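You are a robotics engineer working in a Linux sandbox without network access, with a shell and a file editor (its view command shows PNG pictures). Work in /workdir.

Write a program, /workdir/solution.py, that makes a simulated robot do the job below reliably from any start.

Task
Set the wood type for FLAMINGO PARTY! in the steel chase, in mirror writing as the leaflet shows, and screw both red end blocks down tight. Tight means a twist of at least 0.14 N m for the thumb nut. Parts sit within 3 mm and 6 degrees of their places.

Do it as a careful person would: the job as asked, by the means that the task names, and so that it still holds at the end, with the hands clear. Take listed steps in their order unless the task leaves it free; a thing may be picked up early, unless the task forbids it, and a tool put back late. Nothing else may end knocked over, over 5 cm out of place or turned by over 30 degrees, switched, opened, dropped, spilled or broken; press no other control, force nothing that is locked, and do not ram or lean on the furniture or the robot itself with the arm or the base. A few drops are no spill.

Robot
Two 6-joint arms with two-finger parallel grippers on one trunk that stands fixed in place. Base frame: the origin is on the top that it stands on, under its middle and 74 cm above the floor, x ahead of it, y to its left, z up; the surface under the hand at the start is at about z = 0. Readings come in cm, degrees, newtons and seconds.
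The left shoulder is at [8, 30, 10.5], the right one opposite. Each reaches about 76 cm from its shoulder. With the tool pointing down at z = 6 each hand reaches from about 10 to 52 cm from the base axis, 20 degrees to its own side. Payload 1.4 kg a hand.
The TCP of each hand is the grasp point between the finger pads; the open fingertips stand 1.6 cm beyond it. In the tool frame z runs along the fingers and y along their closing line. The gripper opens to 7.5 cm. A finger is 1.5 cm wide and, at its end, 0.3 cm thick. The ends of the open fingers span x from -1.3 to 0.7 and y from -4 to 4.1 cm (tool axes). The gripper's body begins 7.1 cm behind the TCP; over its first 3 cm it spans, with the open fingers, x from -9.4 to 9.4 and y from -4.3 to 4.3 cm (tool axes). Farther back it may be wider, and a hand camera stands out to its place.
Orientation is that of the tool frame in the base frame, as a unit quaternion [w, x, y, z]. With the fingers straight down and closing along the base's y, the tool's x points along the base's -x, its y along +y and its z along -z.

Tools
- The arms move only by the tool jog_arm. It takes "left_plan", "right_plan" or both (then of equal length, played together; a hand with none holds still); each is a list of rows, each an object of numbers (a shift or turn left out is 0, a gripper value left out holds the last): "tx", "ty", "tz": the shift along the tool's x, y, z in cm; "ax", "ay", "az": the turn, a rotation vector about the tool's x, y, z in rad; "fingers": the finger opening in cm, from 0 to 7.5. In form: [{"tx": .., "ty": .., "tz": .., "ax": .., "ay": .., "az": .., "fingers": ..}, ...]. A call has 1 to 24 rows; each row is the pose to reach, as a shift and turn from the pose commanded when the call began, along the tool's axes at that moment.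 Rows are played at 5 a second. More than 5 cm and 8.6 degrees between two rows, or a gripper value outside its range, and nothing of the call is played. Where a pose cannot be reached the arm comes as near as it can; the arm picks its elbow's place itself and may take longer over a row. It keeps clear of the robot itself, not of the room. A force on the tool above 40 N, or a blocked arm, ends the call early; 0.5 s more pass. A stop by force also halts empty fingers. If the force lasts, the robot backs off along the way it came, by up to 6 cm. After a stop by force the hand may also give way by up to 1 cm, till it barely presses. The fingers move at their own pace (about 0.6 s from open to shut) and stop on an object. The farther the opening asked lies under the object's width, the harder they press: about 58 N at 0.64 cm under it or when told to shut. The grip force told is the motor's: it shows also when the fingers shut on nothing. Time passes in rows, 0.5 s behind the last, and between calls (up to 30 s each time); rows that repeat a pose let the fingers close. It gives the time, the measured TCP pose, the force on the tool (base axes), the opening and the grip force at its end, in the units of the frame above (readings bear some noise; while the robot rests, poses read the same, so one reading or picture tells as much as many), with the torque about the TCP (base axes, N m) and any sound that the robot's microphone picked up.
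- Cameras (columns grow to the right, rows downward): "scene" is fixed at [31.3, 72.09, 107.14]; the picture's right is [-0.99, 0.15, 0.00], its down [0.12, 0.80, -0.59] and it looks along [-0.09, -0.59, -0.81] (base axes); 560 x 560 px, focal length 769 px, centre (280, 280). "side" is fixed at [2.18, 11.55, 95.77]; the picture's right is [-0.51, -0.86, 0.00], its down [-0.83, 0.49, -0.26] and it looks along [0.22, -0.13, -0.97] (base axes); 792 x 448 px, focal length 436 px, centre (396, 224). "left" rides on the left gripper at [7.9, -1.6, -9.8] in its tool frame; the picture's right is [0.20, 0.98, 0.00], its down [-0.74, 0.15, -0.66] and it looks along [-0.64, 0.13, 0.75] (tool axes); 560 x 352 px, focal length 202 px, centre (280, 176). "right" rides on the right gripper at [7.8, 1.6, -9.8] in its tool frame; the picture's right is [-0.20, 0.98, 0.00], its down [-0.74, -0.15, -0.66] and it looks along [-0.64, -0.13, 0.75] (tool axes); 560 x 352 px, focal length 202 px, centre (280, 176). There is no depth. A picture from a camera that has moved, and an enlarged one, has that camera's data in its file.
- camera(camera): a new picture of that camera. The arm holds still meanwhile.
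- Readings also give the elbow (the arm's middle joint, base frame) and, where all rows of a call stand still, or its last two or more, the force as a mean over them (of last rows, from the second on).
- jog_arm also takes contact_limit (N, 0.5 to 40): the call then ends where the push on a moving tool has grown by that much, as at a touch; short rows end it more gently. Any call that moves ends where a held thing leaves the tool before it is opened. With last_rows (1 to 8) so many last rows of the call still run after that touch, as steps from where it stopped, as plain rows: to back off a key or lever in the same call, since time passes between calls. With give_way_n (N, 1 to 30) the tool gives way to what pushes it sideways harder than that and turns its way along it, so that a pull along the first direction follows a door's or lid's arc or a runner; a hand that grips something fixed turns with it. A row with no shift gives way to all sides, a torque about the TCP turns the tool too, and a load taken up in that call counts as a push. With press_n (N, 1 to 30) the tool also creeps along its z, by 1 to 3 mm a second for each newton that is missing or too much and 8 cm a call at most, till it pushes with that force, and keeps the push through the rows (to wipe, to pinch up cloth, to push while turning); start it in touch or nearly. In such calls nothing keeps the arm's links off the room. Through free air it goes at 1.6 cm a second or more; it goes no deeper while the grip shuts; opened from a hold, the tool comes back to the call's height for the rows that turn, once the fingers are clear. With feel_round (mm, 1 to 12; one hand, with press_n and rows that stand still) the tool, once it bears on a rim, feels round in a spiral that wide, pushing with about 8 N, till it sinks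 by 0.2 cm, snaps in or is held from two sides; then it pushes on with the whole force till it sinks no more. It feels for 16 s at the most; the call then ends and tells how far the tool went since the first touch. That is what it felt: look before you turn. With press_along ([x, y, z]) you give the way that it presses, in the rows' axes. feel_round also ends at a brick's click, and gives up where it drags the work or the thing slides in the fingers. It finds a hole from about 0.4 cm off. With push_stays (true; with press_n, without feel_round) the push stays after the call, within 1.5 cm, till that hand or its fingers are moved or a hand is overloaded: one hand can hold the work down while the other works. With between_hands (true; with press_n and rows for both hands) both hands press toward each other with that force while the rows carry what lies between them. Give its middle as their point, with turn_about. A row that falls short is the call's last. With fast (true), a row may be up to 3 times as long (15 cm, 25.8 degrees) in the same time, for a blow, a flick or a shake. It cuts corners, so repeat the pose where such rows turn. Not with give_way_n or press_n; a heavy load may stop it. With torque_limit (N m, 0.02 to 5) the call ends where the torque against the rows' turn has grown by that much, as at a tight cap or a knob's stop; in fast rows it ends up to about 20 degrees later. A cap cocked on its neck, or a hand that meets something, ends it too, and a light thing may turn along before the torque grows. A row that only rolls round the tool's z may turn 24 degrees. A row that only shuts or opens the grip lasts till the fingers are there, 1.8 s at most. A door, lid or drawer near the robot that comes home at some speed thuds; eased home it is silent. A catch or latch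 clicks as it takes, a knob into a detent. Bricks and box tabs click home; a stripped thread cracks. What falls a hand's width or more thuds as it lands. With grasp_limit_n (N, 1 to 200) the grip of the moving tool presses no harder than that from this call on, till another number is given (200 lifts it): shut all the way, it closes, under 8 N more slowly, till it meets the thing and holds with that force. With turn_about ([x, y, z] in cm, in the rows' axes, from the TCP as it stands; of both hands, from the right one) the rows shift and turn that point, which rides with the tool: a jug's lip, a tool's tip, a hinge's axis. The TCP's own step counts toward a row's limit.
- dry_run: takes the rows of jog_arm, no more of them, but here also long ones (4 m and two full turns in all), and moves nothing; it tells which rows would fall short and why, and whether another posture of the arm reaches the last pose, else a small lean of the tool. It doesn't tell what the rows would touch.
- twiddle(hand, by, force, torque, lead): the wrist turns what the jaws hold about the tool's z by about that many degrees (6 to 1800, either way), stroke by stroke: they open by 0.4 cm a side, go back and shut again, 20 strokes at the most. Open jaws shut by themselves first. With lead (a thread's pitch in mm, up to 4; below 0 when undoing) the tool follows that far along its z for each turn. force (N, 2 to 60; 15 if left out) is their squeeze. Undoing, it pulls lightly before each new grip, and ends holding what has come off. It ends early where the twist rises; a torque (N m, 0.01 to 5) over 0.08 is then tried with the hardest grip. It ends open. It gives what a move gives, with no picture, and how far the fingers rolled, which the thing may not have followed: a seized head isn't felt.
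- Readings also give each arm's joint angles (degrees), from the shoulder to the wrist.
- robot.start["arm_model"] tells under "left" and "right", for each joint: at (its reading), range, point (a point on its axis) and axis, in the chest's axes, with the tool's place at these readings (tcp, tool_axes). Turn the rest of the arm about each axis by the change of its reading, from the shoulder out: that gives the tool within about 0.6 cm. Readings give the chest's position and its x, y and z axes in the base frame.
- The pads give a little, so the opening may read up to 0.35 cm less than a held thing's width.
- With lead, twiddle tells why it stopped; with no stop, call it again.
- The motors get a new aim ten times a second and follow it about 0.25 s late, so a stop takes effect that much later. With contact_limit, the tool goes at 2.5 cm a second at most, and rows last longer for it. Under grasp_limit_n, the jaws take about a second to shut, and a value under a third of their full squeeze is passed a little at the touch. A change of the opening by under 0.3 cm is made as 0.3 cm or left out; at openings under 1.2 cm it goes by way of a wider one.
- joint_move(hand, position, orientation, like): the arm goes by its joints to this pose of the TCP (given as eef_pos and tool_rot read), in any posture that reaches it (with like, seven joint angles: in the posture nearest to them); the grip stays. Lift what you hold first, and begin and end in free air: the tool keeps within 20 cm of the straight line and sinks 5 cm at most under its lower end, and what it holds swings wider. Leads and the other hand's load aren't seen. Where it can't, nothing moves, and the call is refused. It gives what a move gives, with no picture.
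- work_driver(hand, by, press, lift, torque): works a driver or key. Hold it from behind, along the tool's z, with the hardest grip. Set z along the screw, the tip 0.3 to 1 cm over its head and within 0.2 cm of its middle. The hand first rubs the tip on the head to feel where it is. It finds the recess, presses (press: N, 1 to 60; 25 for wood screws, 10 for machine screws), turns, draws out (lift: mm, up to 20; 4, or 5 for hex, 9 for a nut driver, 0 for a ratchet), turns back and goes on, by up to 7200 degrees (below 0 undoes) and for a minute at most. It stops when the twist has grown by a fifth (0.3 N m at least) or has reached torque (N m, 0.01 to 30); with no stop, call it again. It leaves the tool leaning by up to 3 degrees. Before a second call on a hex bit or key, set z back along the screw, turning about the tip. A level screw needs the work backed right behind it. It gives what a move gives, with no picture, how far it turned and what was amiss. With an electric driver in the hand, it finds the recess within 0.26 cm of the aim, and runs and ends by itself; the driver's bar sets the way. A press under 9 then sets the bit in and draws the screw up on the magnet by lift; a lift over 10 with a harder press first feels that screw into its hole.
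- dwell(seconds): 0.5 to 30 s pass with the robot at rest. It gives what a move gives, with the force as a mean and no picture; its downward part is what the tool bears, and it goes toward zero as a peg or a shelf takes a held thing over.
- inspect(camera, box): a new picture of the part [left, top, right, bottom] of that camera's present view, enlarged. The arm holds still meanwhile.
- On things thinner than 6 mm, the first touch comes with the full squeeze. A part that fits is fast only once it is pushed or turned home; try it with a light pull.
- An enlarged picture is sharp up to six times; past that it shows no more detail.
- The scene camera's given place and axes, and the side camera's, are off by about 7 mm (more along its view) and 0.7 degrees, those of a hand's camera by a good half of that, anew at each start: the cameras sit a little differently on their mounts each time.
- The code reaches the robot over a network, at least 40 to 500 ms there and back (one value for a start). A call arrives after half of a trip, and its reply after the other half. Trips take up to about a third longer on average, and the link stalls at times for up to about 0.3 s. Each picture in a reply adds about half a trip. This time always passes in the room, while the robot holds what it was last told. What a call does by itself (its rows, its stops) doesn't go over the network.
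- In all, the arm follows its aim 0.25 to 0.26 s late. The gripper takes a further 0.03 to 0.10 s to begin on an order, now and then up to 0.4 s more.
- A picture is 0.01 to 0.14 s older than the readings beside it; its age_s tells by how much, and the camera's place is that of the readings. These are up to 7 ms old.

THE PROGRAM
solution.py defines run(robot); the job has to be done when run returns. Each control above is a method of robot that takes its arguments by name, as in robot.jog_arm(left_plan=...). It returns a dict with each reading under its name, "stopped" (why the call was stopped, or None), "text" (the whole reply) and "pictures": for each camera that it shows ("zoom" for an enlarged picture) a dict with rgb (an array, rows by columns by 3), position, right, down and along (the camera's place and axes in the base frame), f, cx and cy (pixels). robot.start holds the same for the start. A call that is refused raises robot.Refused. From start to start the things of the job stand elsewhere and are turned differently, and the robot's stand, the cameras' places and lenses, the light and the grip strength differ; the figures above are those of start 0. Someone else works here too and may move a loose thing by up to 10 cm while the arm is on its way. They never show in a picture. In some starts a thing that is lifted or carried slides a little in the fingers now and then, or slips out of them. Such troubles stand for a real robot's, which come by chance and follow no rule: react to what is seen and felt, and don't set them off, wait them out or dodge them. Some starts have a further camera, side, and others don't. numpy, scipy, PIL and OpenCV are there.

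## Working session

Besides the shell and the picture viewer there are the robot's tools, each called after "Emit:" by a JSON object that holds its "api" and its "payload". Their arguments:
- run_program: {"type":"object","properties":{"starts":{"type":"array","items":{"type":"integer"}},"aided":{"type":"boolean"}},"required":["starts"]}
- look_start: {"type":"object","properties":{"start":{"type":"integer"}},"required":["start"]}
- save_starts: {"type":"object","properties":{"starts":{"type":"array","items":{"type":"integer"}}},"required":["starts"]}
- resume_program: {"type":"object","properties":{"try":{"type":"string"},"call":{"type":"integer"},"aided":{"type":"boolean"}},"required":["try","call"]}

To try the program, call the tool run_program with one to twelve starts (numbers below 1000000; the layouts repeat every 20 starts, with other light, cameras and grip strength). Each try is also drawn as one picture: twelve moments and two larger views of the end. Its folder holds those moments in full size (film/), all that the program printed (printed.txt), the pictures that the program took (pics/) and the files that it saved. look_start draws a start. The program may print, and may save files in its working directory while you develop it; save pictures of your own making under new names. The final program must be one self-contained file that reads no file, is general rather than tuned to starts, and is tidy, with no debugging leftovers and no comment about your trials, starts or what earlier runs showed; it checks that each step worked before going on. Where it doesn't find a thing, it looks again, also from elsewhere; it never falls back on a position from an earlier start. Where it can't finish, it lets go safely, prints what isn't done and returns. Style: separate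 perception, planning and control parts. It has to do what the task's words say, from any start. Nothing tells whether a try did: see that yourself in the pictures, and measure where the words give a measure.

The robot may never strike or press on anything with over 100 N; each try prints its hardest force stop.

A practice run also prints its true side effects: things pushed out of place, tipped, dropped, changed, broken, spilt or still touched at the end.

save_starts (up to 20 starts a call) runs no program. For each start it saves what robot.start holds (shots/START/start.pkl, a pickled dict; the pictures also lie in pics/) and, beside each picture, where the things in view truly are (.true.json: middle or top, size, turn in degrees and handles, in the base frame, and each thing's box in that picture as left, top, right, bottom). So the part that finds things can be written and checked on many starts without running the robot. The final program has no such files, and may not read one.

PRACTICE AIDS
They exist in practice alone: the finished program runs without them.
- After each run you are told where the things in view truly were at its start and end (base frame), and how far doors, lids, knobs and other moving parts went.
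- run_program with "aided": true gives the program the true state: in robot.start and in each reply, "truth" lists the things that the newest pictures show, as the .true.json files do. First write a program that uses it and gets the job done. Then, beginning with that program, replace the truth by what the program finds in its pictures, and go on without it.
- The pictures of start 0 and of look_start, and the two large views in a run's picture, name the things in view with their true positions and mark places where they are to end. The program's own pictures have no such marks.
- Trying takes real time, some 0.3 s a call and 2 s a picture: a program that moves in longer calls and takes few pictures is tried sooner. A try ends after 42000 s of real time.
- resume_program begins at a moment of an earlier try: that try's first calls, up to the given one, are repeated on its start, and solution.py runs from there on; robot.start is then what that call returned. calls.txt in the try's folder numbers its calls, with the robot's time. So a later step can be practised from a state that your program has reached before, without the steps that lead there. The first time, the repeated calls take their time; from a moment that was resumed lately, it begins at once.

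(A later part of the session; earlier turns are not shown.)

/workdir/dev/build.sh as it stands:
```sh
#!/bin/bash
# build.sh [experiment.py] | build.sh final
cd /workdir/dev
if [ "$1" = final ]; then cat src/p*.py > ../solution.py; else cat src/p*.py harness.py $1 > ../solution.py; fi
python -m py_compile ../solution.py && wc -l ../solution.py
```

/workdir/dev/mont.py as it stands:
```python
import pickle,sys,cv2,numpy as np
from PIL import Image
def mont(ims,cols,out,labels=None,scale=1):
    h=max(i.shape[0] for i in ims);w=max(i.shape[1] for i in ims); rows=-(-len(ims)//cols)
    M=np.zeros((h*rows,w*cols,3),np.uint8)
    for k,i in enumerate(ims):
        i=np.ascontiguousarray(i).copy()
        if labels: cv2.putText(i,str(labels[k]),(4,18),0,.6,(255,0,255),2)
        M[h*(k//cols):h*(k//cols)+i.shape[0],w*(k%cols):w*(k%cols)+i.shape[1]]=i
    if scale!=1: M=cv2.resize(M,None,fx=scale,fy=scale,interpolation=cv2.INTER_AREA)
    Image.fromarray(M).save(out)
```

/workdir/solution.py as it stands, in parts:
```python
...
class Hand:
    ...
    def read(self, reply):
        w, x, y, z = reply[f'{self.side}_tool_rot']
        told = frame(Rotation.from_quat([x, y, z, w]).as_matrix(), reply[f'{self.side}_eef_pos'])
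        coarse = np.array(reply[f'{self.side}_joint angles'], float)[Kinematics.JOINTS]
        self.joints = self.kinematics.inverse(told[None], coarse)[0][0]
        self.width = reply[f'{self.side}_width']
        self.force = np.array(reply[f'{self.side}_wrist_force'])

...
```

View /tmp/v.png

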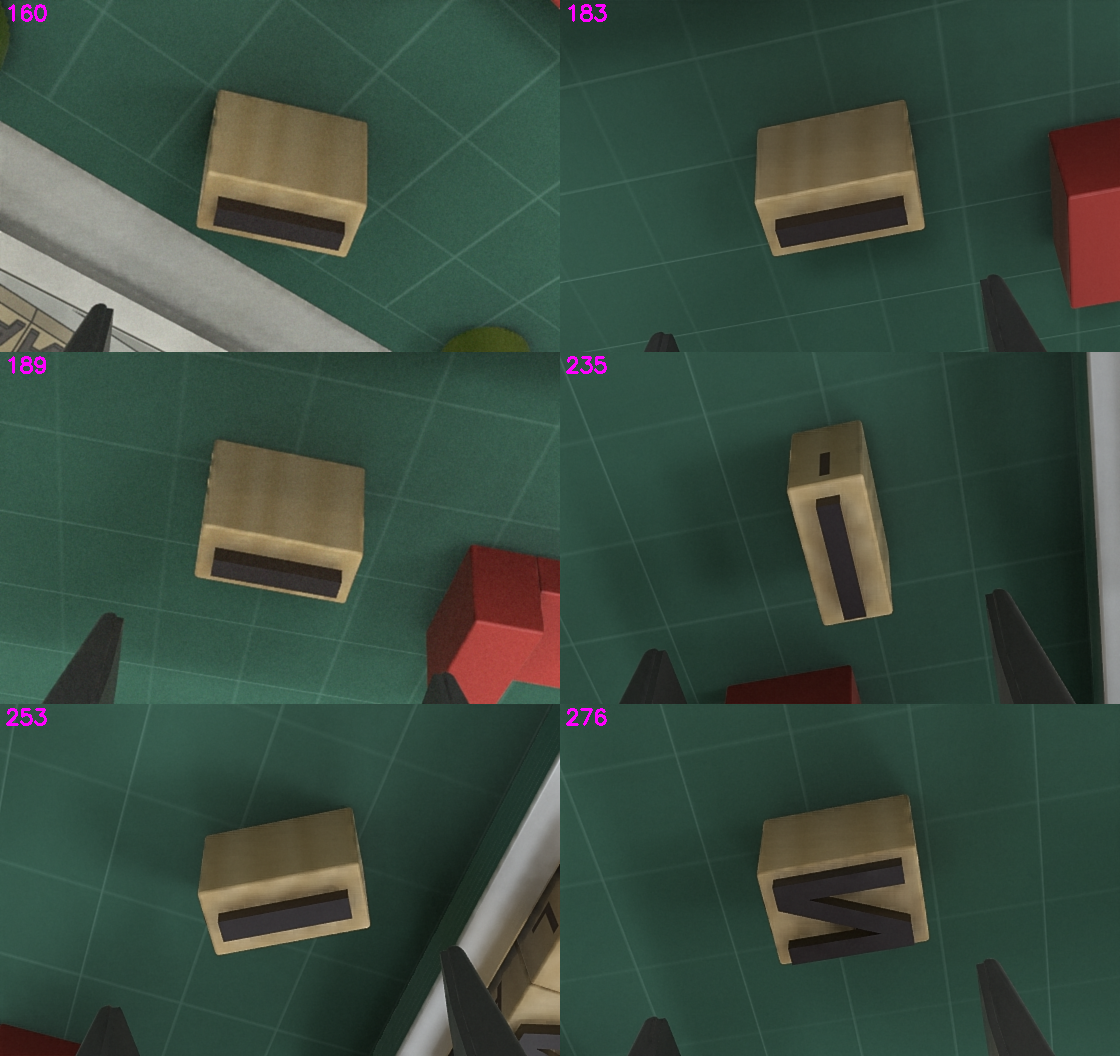

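```bash
cd /workdir && ls; ls dev | head -150; ls runs | head -12; ls runs/001_start0/pics | head -40
```

```text
__pycache__
dev
pics
runs
shots
show_true.py
solution.py
start0
base0.py
blocks.pkl
build.sh
cal.pkl
drops.py
e0.py
e1.py
e10.py
e11.py
e2.py
e3.py
e4.py
e5.py
e6.py
e7.py
e8.py
e9.py
ed.py
fake.py
fin.py
final_v1.py
glyphs.pkl
harness.py
lags.pkl
lib.py
mont.py
replay.py
res.sh
slides.py
sm.sh
src
src_bak1
src_bak10
src_bak11
src_bak12
src_bak2
src_bak3
src_bak4
src_bak5
src_bak6
src_bak7
src_bak8
src_bak9
summ.py
t1.py
t10.py
t11.py
t12.py
t13.py
t14.py
t15.py
t16.py
t17.py
t18.py
t19.py
t2.py
t20.py
t21.py
t22.py
t23.py
t24.py
t25.py
t26.py
t27.py
t28.py
t29.py
t3.py
t30.py
t31.py
t32.py
t33.py
t34.py
t35.py
t36.py
t37.py
t38.py
t39.py
t4.py
t40.py
t41.py
t42.py
t43.py
t44.py
t45.py
t46.py
t47.py
t48.py
t49.py
t5.py
t50.py
t51.py
t52.py
t53.py
t54.py
t55.py
t56.py
t57.py
t58.py
t59.py
t6.py
t60.py
t61.py
t62.py
t63.py
t64.py
t65.py
t66.py
t67.py
t68.py
t69.py
t7.py
t70.py
t71.py
t72.py
t73.py
t74.py
t75.py
t76.py
t77.py
t78.py
t79.py
t8.py
t80.py
t81.py
t82.py
t83.py
t84.py
t85.py
t86.py
t87.py
t88.py
t9.py
tr.sh
txt.py
v.py
views.pkl
vis0.py
002_start0
003_start0
004_start0
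004_start11
004_start3
005_start0
006_start0
006_start5
007_start2
007_start5
008_start2
009_start2ls: cannot access 'runs/001_start0/pics': No such file or directory
```

```bash
cd /workdir && ls runs/002_start0 runs/002_start0/pics | head -60; ls pics | head; ls runs/003_start0/pics | head -40; cat dev/txt.py | head -40
```

```text
runs/002_start0:
calls.txt
film.png
printed.txt
solution.py
m1.png
m2.png
m3.png
from lib import *
R=Run(sys.argv[1])
import re
for n,c in enumerate(R.calls):
    if c and (str(n) in sys.argv[2:] or (len(sys.argv)==2 and (c[0]=='twiddle' or 'feel_round' in c[1]))):
        t=c[2]['text']; side='left' if 'left_plan' in c[1] or c[1].get('hand')=='left' else 'right'
        L=[l for l in t.split('\n') if not re.match(r'(left|right)_|chest|t:',l) or re.match(side+'_(wrist_force|torque|width|finger)',l)]
        print(n,c[0],' | '.join(L)[:700])ls: cannot access 'runs/002_start0/pics': No such file or directory
ls: cannot access 'runs/003_start0/pics': No such file or directory
```

View /workdir/start0/pics/000_scene.png

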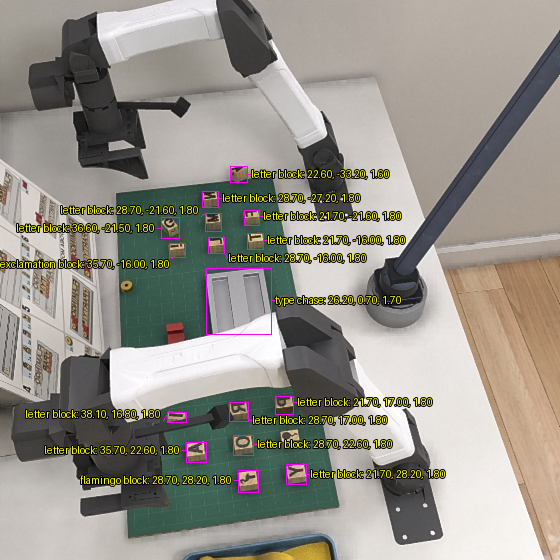

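```bash
cd /workdir && python -c "
from PIL import Image
for n in ('m1','m2','m3'): print(n, Image.open(f'pics/{n}.png').size)"; cat runs/002_start0/solution.py | head -60; cat dev/lib.py | head -120; cat dev/v.py; ls /tmp/*.png | head -50
```

```text
m1 (1440, 480)
m2 (1176, 986)
m3 (1680, 912)
import numpy as np, pickle
def run(robot):
    print(robot.start.keys())
    print(robot.start.get('truth'))
    for cam,box in [('side',[190,0,420,180]),('side',[310,70,420,130]),('side',[280,95,380,145]),('side',[200,40,330,120]),('side',[260,0,410,80]),('side',[320,170,440,270]),('side',[300,160,370,220]),('side',[410,120,530,215]),('side',[250,195,350,315]),('scene',[190,250,290,350]),('scene',[150,150,280,280]),('left',[0,0,240,130]),('right',[320,0,560,140]),('right',[420,140,560,230])]:
        r=robot.inspect(camera=cam,box=box)
        p=r['pictures']
        print(cam,box,{k:{a:(b if a!='rgb' else b.shape) for a,b in v.items()} for k,v in p.items()}, r.keys(), r['t'] if 't' in r else None)
    print(r['text'])
    r=robot.camera(camera='side')
    print(r['text'], r.get('truth'))
    print([m for m in dir(robot) if not m.startswith('_')])
import glob,os,pickle,time,json,sys
_d=os.path.dirname(os.path.abspath(__file__))
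for _f in sorted(glob.glob(_d+'/src/p*.py')): exec(compile(open(_f).read(),_f,'exec'))
from mont import mont
np.set_printoptions(precision=2,suppress=True,linewidth=200)
def overlay(v,parts,chase=None):
    im=np.clip(v.rgb,0,255).astype(np.uint8).copy()
    for p in parts:
        d=v.draw(p.shape,p.pose); e=(cv2.dilate(d,np.ones((2,2)))!=cv2.erode(d,np.ones((2,2)))); im[e]=(0,255,255)
    if chase is not None:
        for u in v.project(apply(chase,CHASE_POINTS)).clip(-9e3,9e3): cv2.circle(im,(int(u[0]+.5),int(u[1]+.5)),1,(255,0,255),-1)
    return im
def show(p): return f'{p.shape.name} q{p.quality:.2f} e{p.evidence:.1f} {p.pose[:3,3]} yaw {yaw_of(p.pose):.1f} tilt {tilt_of(p.pose):.1f}'
SH={s.name:s for v in SHAPES_BY_COLOUR.values() for s in v}
def stream(path):
    out=[]
    with open(path,'rb') as f:
        while True:
            try: out.append(pickle.load(f))
            except EOFError: return out
def rundir(r): return r if '/' in r else f'/workdir/runs/{r}'
class Run:
    def __init__(s,r):
        L=sum(map(stream,sorted(glob.glob(rundir(r)+'/calls*.pkl'))),[]); s.start=L[0]; s.calls=[None]+[c for c in L[1:] if not isinstance(c[2],str)]; s.name=r
        try: s.cases=stream(rundir(r)+'/cases.pkl')
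        except FileNotFoundError: s.cases=[]
    def pic(s,n):
        p=dict(list(s.calls[n][2]['pictures'].values())[0]); p['rgb']=cv2.imdecode(p['rgb'],1); return p
    def unpack(s,x):
        if isinstance(x,tuple) and x and isinstance(x[0],str):
            if x[0]=='shape': return SH[x[1]]
            if x[0]=='part': return Part(SH[x[1]],x[2],x[3],0,*x[4:])
            if x[0]=='bench': return Bench(x[1],[s.unpack(p) for p in x[2]],[(SH[n],p) for n,p in x[3]])
        return x
    def get(s,*names):
        for name,n,pose,gain,A,r in s.cases:
            if name in names and n: yield name,n,View(s.pic(n),pose,gain),[s.unpack(a) for a in A],s.unpack(r)

def crop(v,parts,point,r=2.6,size=240):
    im=overlay(v,parts); z=size/2/r/v.scale(point); o=size/2-z*v.project(point)
    return cv2.warpAffine(im,np.c_[z*np.eye(2),o],(size,size),flags=cv2.INTER_LINEAR)

class _Dummy:
    class Refused(Exception): pass
def offline(run,n):
    """Job as it was at a checkpoint, without a robot."""
    r=_Dummy(); folder=rundir(run)+'/'
    with open(folder+'calls.pkl','rb') as f: r.start=pickle.load(f)
    d=[d for k,d in stream(folder+'ckpt.pkl') if k<=n][-1]
    j=Job(r); b=j.bench
    for s,(h,m) in d['hands'].items(): j.arms.hands[s].__dict__.update(h); j.arms.hands[s].model.__dict__.update(m)
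    j.__dict__.update(d['job']); j.arms.__dict__.update(d['arms']); b.chase=d['chase']
    b.loose=[Part(SH[n],**p) for n,p in d['loose']]; b.seated=[(SH[n],p) for n,p in d['seated']]
    l=d['load']; j.load=l and Load(j.arms.hands[l[0]],SH[l[1]],l[2],span_of(SH[l[1]],squared(l[2],SH[l[1]])))
    return j,d['args'][-1]
def pf(v):
    P=v if v[2,2]>0 else v@FINGERS_DOWN
    return '[%.2f %.2f %.2f y%.1f t%.1f]'%(*v[:3,3],yaw_of(P),tilt_of(P))
import sys
from lib import *
r=Run(sys.argv[1]); ims=[]
for n in sys.argv[2:]:
    n=int(n)
    while not r.calls[n][2].get('pictures'): n+=1
    im=r.pic(n)['rgb'].copy(); im=cv2.resize(im,(560,352)); cv2.putText(im,str(n),(5,20),0,0.7,(255,0,255),2); ims.append(im)
while len(ims)%2: ims.append(ims[0]*0)
cv2.imwrite('/tmp/v.png',np.vstack([np.hstack(ims[i:i+2]) for i in range(0,len(ims),2)])[...,::-1])
/tmp/a.png
/tmp/lags.png
/tmp/m.png
/tmp/n.png
/tmp/v.png
/tmp/w.png
```

View /workdir/pics/m3.png

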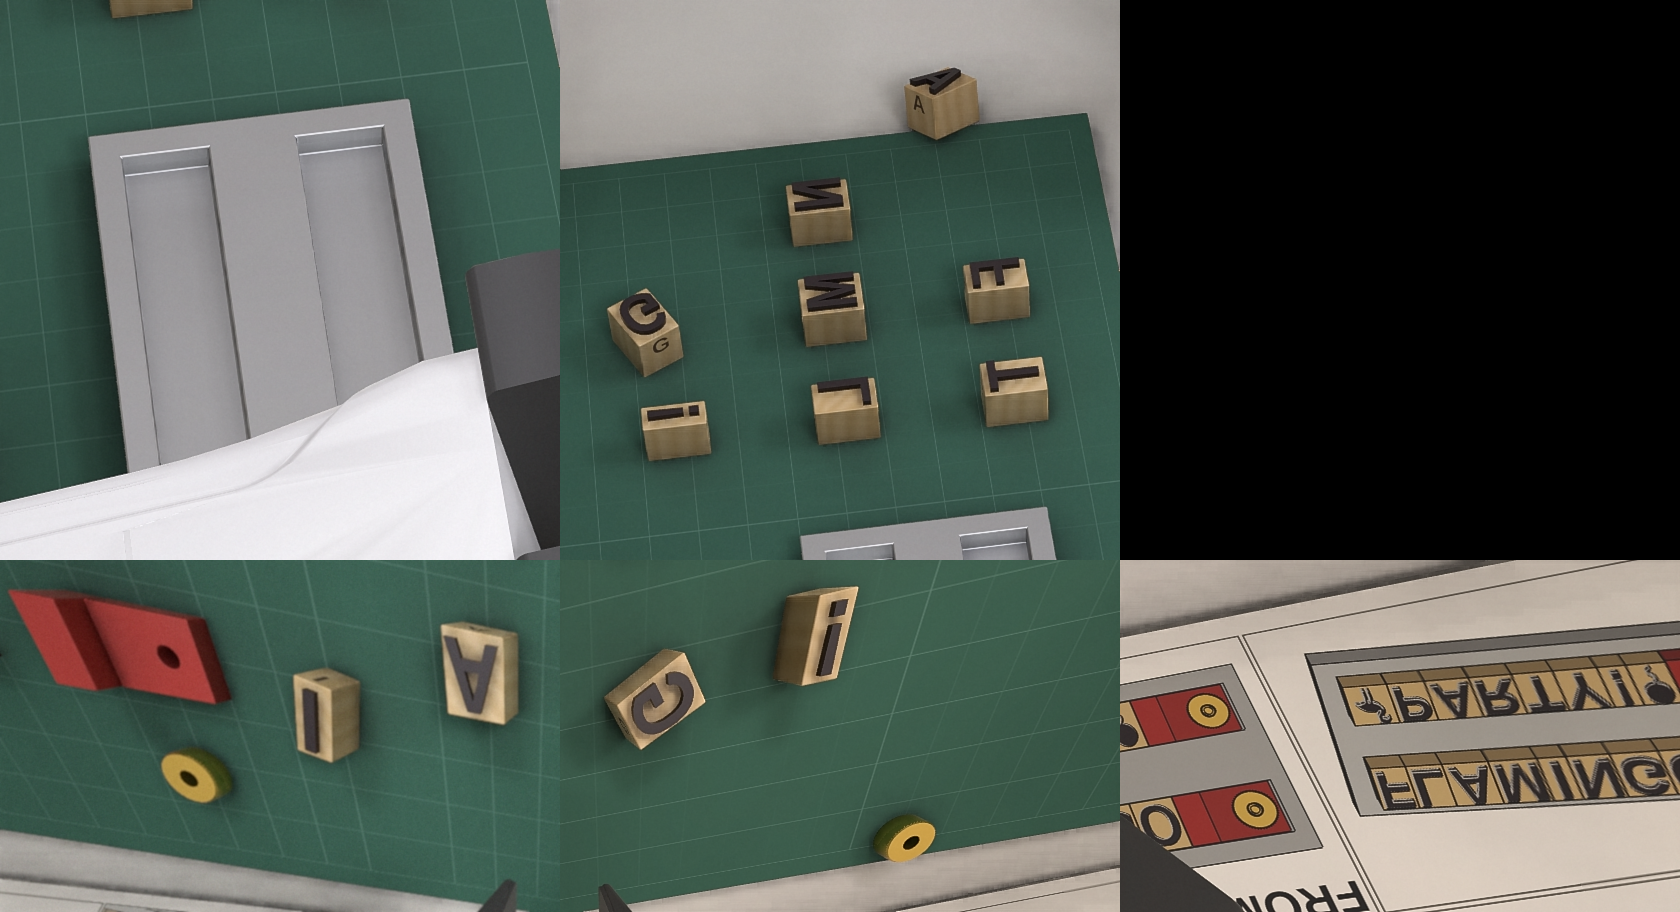

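```bash
cd /workdir && ls -R runs/003_start0 runs/004_start0 runs/005_start0 | head -40; cat runs/003_start0/solution.py | head -50; cat runs/004_start0/solution.py | head -60; cat dev/e0.py; cat shots/0/pics/*scene*.true.json | head -60
```

```text
runs/003_start0:
calls.txt
film.png
log.pkl
printed.txt
solution.py

runs/004_start0:
calls.txt
film.png
log.pkl
printed.txt
solution.py

runs/005_start0:
calls.txt
film.png
out.txt
printed.txt
solution.py
import numpy as np, pickle, time, os
from scipy.spatial.transform import Rotation as Rot
np.set_printoptions(precision=2,suppress=True,linewidth=200)
def T(R=None,p=None):
    M=np.eye(4)
    if R is not None: M[:3,:3]=R
    if p is not None: M[:3,3]=p
    return M
def quatR(q): return Rot.from_quat([q[1],q[2],q[3],q[0]]).as_matrix()
def Rquat(R):
    q=Rot.from_matrix(R).as_quat(); return [float(q[3]),float(q[0]),float(q[1]),float(q[2])]
def rv(v): return Rot.from_rotvec(v).as_matrix()
def logR(R): return Rot.from_matrix(R).as_rotvec()
def down(psi,lean=0):
    return rv([0,0,np.radians(psi)])@np.diag([-1.,1,-1])@rv([0,np.radians(lean),0])
LOG=[]
class Arm:
    def __init__(s,robot,side):
        s.robot=robot; s.side=side; s.r=robot.start; s.cmd=s.pose()
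    def pose(s): return T(quatR(s.r[s.side+'_tool_rot']),s.r[s.side+'_eef_pos'])
    def rows(s,goals,fingers=None):
        out=[]
        for G in goals:
            D=np.linalg.inv(s.cmd)@G; a=logR(D[:3,:3])
            row=dict(tx=D[0,3],ty=D[1,3],tz=D[2,3],ax=a[0],ay=a[1],az=a[2])
            if fingers is not None: row['fingers']=fingers
            out.append({k:float(v) for k,v in row.items()})
        return out
    def go(s,G,fingers=None,step=3.5,hold=0,quiet=False,**kw):
        A=s.cmd.copy(); a=logR(A[:3,:3].T@G[:3,:3]); d=G[:3,3]-A[:3,3]
        n=int(max(1,np.ceil(np.linalg.norm(d)/step),np.ceil(np.degrees(np.linalg.norm(a))/8)))
        gs=[T(A[:3,:3]@rv(a*k/n),A[:3,3]+d*k/n) for k in range(1,n+1)]+[G]*hold
        while gs:
            part,gs=gs[:24],gs[24:]
            s.r=s.robot.jog_arm(**{s.side+'_plan':s.rows(part,fingers)},**kw)
            s.cmd=part[-1]
            LOG.append(dict(kind='move',side=s.side,cmd=s.cmd.copy(),r={k:v for k,v in s.r.items() if k!='pictures'}))
            if s.r['stopped']: print('STOP',s.r['stopped']); break
        P=s.pose()
        if not quiet: print(s.side,'cmd',G[:3,3],'err',P[:3,3]-G[:3,3],np.degrees(logR(P[:3,:3]@G[:3,:3].T)),'F',s.r[s.side+'_wrist_force'],'q',s.r[s.side+'_joint angles'],'pics',list(s.r.get('pictures',{})))
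        return s.r
    def pic(s,box=None,cam=None,tag=''):
        cam=cam or s.side
        r=s.robot.camera(camera=cam) if box is None else s.robot.inspect(camera=cam,box=box)
        p=list(r['pictures'].values())[0]
        LOG.append(dict(kind='pic',cam=cam,side=s.side,box=box,pic=p,tag=tag,cmd=s.cmd.copy(),truth=r.get('truth'),r={k:v for k,v in s.r.items() if k!='pictures'}))
        return p
def save(name='log.pkl'):
    pickle.dump(LOG,open(name,'wb'))
def run(robot):
import numpy as np, pickle, time, os
from scipy.spatial.transform import Rotation as Rot
np.set_printoptions(precision=2,suppress=True,linewidth=200)
def T(R=None,p=None):
    M=np.eye(4)
    if R is not None: M[:3,:3]=R
    if p is not None: M[:3,3]=p
    return M
def quatR(q): return Rot.from_quat([q[1],q[2],q[3],q[0]]).as_matrix()
def Rquat(R):
    q=Rot.from_matrix(R).as_quat(); return [float(q[3]),float(q[0]),float(q[1]),float(q[2])]
def rv(v): return Rot.from_rotvec(v).as_matrix()
def logR(R): return Rot.from_matrix(R).as_rotvec()
def down(psi,lean=0):
    return rv([0,0,np.radians(psi)])@np.diag([-1.,1,-1])@rv([0,np.radians(lean),0])
LOG=[]
class Arm:
    def __init__(s,robot,side):
        s.robot=robot; s.side=side; s.r=robot.start; s.cmd=s.pose()
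    def pose(s): return T(quatR(s.r[s.side+'_tool_rot']),s.r[s.side+'_eef_pos'])
    def rows(s,goals,fingers=None):
        out=[]
        for G in goals:
            D=np.linalg.inv(s.cmd)@G; a=logR(D[:3,:3])
            row=dict(tx=D[0,3],ty=D[1,3],tz=D[2,3],ax=a[0],ay=a[1],az=a[2])
            if fingers is not None: row['fingers']=fingers
            out.append({k:float(v) for k,v in row.items()})
        return out
    def go(s,G,fingers=None,step=3.5,hold=0,quiet=False,**kw):
        A=s.cmd.copy(); a=logR(A[:3,:3].T@G[:3,:3]); d=G[:3,3]-A[:3,3]
        n=int(max(1,np.ceil(np.linalg.norm(d)/step),np.ceil(np.degrees(np.linalg.norm(a))/8)))
        gs=[T(A[:3,:3]@rv(a*k/n),A[:3,3]+d*k/n) for k in range(1,n+1)]+[G]*hold
        while gs:
            part,gs=gs[:24],gs[24:]
            s.r=s.robot.jog_arm(**{s.side+'_plan':s.rows(part,fingers)},**kw)
            s.cmd=part[-1]
            LOG.append(dict(kind='move',side=s.side,cmd=s.cmd.copy(),r={k:v for k,v in s.r.items() if k!='pictures'}))
            if s.r['stopped']: print('STOP',s.r['stopped']); break
        P=s.pose()
        if not quiet: print(s.side,'cmd',G[:3,3],'err',P[:3,3]-G[:3,3],np.degrees(logR(P[:3,:3]@G[:3,:3].T)),'F',s.r[s.side+'_wrist_force'],'q',s.r[s.side+'_joint angles'],'pics',list(s.r.get('pictures',{})))
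        return s.r
    def pic(s,box=None,cam=None,tag=''):
        cam=cam or s.side
        r=s.robot.camera(camera=cam) if box is None else s.robot.inspect(camera=cam,box=box)
        p=list(r['pictures'].values())[0]
        LOG.append(dict(kind='pic',cam=cam,side=s.side,box=box,pic=p,tag=tag,cmd=s.cmd.copy(),truth=r.get('truth'),r={k:v for k,v in s.r.items() if k!='pictures'}))
        return p
def save(name='log.pkl'):
    pickle.dump(LOG,open(name,'wb'))
class Kin:
    def __init__(s,start,side):
        m=start['arm_model'][side]; idx=[0,1,3,4,5,6]; s.idx=idx
        s.at=np.array(m['at'])[idx]; s.lim=np.array(m['range'])[idx]
        c=np.array(start['chest position'])
        s.pt=np.array(m['point'])[idx]+c; s.ax=np.array(m['axis'])[idx]; s.ax/=np.linalg.norm(s.ax,axis=1)[:,None]
        U,_,V=np.linalg.svd(np.array(m['tool_axes']).T); s.M=T(U@V,np.array(m['tcp'])+c)
    def fk(s,q,jac=False):
        G=np.eye(4); A=[];P=[]
        for i in range(6):
            A.append(G[:3,:3]@s.ax[i]); P.append(G[:3,:3]@s.pt[i]+G[:3,3])

{"time_s": 0.0, "things": [{"name": "type chase", "centre": [26.2, 0.7, 1.7], "size": [20.8, 10.0, 2.2], "yaw": -90.0, "tilt": 0, "foot_top_z": [0.6, 2.9], "box": [206, 268, 271, 334]}, {"name": "letter block", "centre": [21.7, -21.6, 1.8], "size": [1.6, 2.6, 2.3], "yaw": -90.0, "tilt": 0, "foot_top_z": [0.6, 2.9], "box": [244, 210, 259, 225]}, {"name": "letter block", "centre": [28.7, -16.0, 1.8], "size": [1.6, 2.6, 2.3], "yaw": -90.0, "tilt": 0, "foot_top_z": [0.6, 2.9], "box": [208, 237, 224, 253]}, {"name": "letter block", "centre": [35.7, 22.6, 1.8], "size": [2.0, 2.6, 2.3], "yaw": -90.0, "tilt": 0, "foot_top_z": [0.6, 2.9], "box": [186, 442, 206, 462]}, {"name": "letter block", "centre": [28.7, -21.6, 1.8], "size": [2.1, 2.6, 2.3], "yaw":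 -90.0, "tilt": 0, "foot_top_z": [0.6, 2.9], "box": [205, 213, 221, 231]}, {"name": "letter block", "centre": [38.1, 16.8, 1.8], "size": [1.2, 2.6, 2.3], "yaw": 78.0, "tilt": 0, "foot_top_z": [0.6, 2.9], "box": [167, 412, 186, 422]}, {"name": "letter block", "centre": [28.7, -27.2, 1.8], "size": [1.8, 2.6, 2.3], "yaw": -90.0, "tilt": 0, "foot_top_z": [0.6, 2.9], "box": [202, 191, 218, 207]}, {"name": "letter block", "centre": [36.6, -21.5, 1.8], "size": [2.0, 2.6, 2.3], "yaw": 28.0, "tilt": 0, "foot_top_z": [0.6, 2.9], "box": [161, 217, 179, 238]}, {"name": "letter block", "centre": [28.7, 22.6, 1.8], "size": [2.0, 2.6, 2.3], "yaw": -90.0, "tilt": 0, "foot_top_z": [0.6, 2.9], "box": [233, 435, 253, 455]}, {"name": "flamingo block", "centre": [28.7, 28.2, 1.8], "size": [2.0, 2.6, 2.3], "yaw": -90.0, "tilt": 0, "foot_top_z": [0.6, 2.9], "box": [238, 470, 258, 492]}, {"name": "letter block", "centre": [21.7, 17.0, 1.8], "size": [1.7, 2.6, 2.3], "yaw": -90.0, "tilt": 0, "foot_top_z": [0.6, 2.9], "box": [275, 396, 293, 414]}, {"name": "letter block", "centre": [22.6, -33.2, 1.6], "size": [2.0, 2.6, 2.3], "yaw": 127.0, "tilt": 20, "foot_top_z": [0.0, 3.2], "box": [230, 166, 247, 182]}, {"name": "letter block", "centre": [28.7, 17.0, 1.8], "size": [1.9, 2.6, 2.3], "yaw": -90.0, "tilt": 0, "foot_top_z": [0.6, 2.9], "box": [229, 402, 248, 421]}, {"name": "letter block", "centre": [21.7, -16.0, 1.8], "size": [1.8, 2.6, 2.3], "yaw": -90.0, "tilt": 0, "foot_top_z": [0.6, 2.9], "box": [247, 233, 263, 249]}, {"name": "letter block", "centre": [21.7, 28.2, 1.8], "size": [1.9, 2.6, 2.3], "yaw": -90.0, "tilt": 0, "foot_top_z": [0.6, 2.9], "box": [286, 464, 306, 484]}, {"name": "exclamation block", "centre": [35.7, -16.0, 1.8], "size": [1.2, 2.6, 2.3], "yaw": -90.0, "tilt": 0, "foot_top_z":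 [0.6, 2.9], "box": [169, 243, 185, 257]}]}
```

```bash
cd /workdir/dev && ./build.sh final && cd .. && awk 'length>120' solution.py | wc -l; python -m pyflakes solution.py 2>&1 | head; grep -n "open(\|pickle\|truth\|print(" solution.py; python - <<'E'
import ast,re
s=open('/workdir/solution.py').read()
t=ast.parse(s)
names=set()
for n in ast.walk(t):
    if isinstance(n,(ast.FunctionDef,ast.ClassDef)): names.add(n.name)
for n in t.body:
    if isinstance(n,ast.Assign):
        for x in ast.walk(n.targets[0]):
            if isinstance(x,ast.Name): names.add(x.id)
print([n for n in names if len(re.findall(r'\b'+n+r'\b',s))<2])
E
md5sum solution.py
```

```text
2583 ../solution.py
0
python3.13: No module named pyflakes
406:        """The pose of a part that rests at a point, and how far the truth may differ from it."""
2579:        print(f'Stopped: {reason}.')
2581:        print('Not in place or not tight:', ', '.join(shape.name for shape, _ in left) or 'none')
[]
3a8377df2c7cdcacaea3737cb27dd628  solution.py
```

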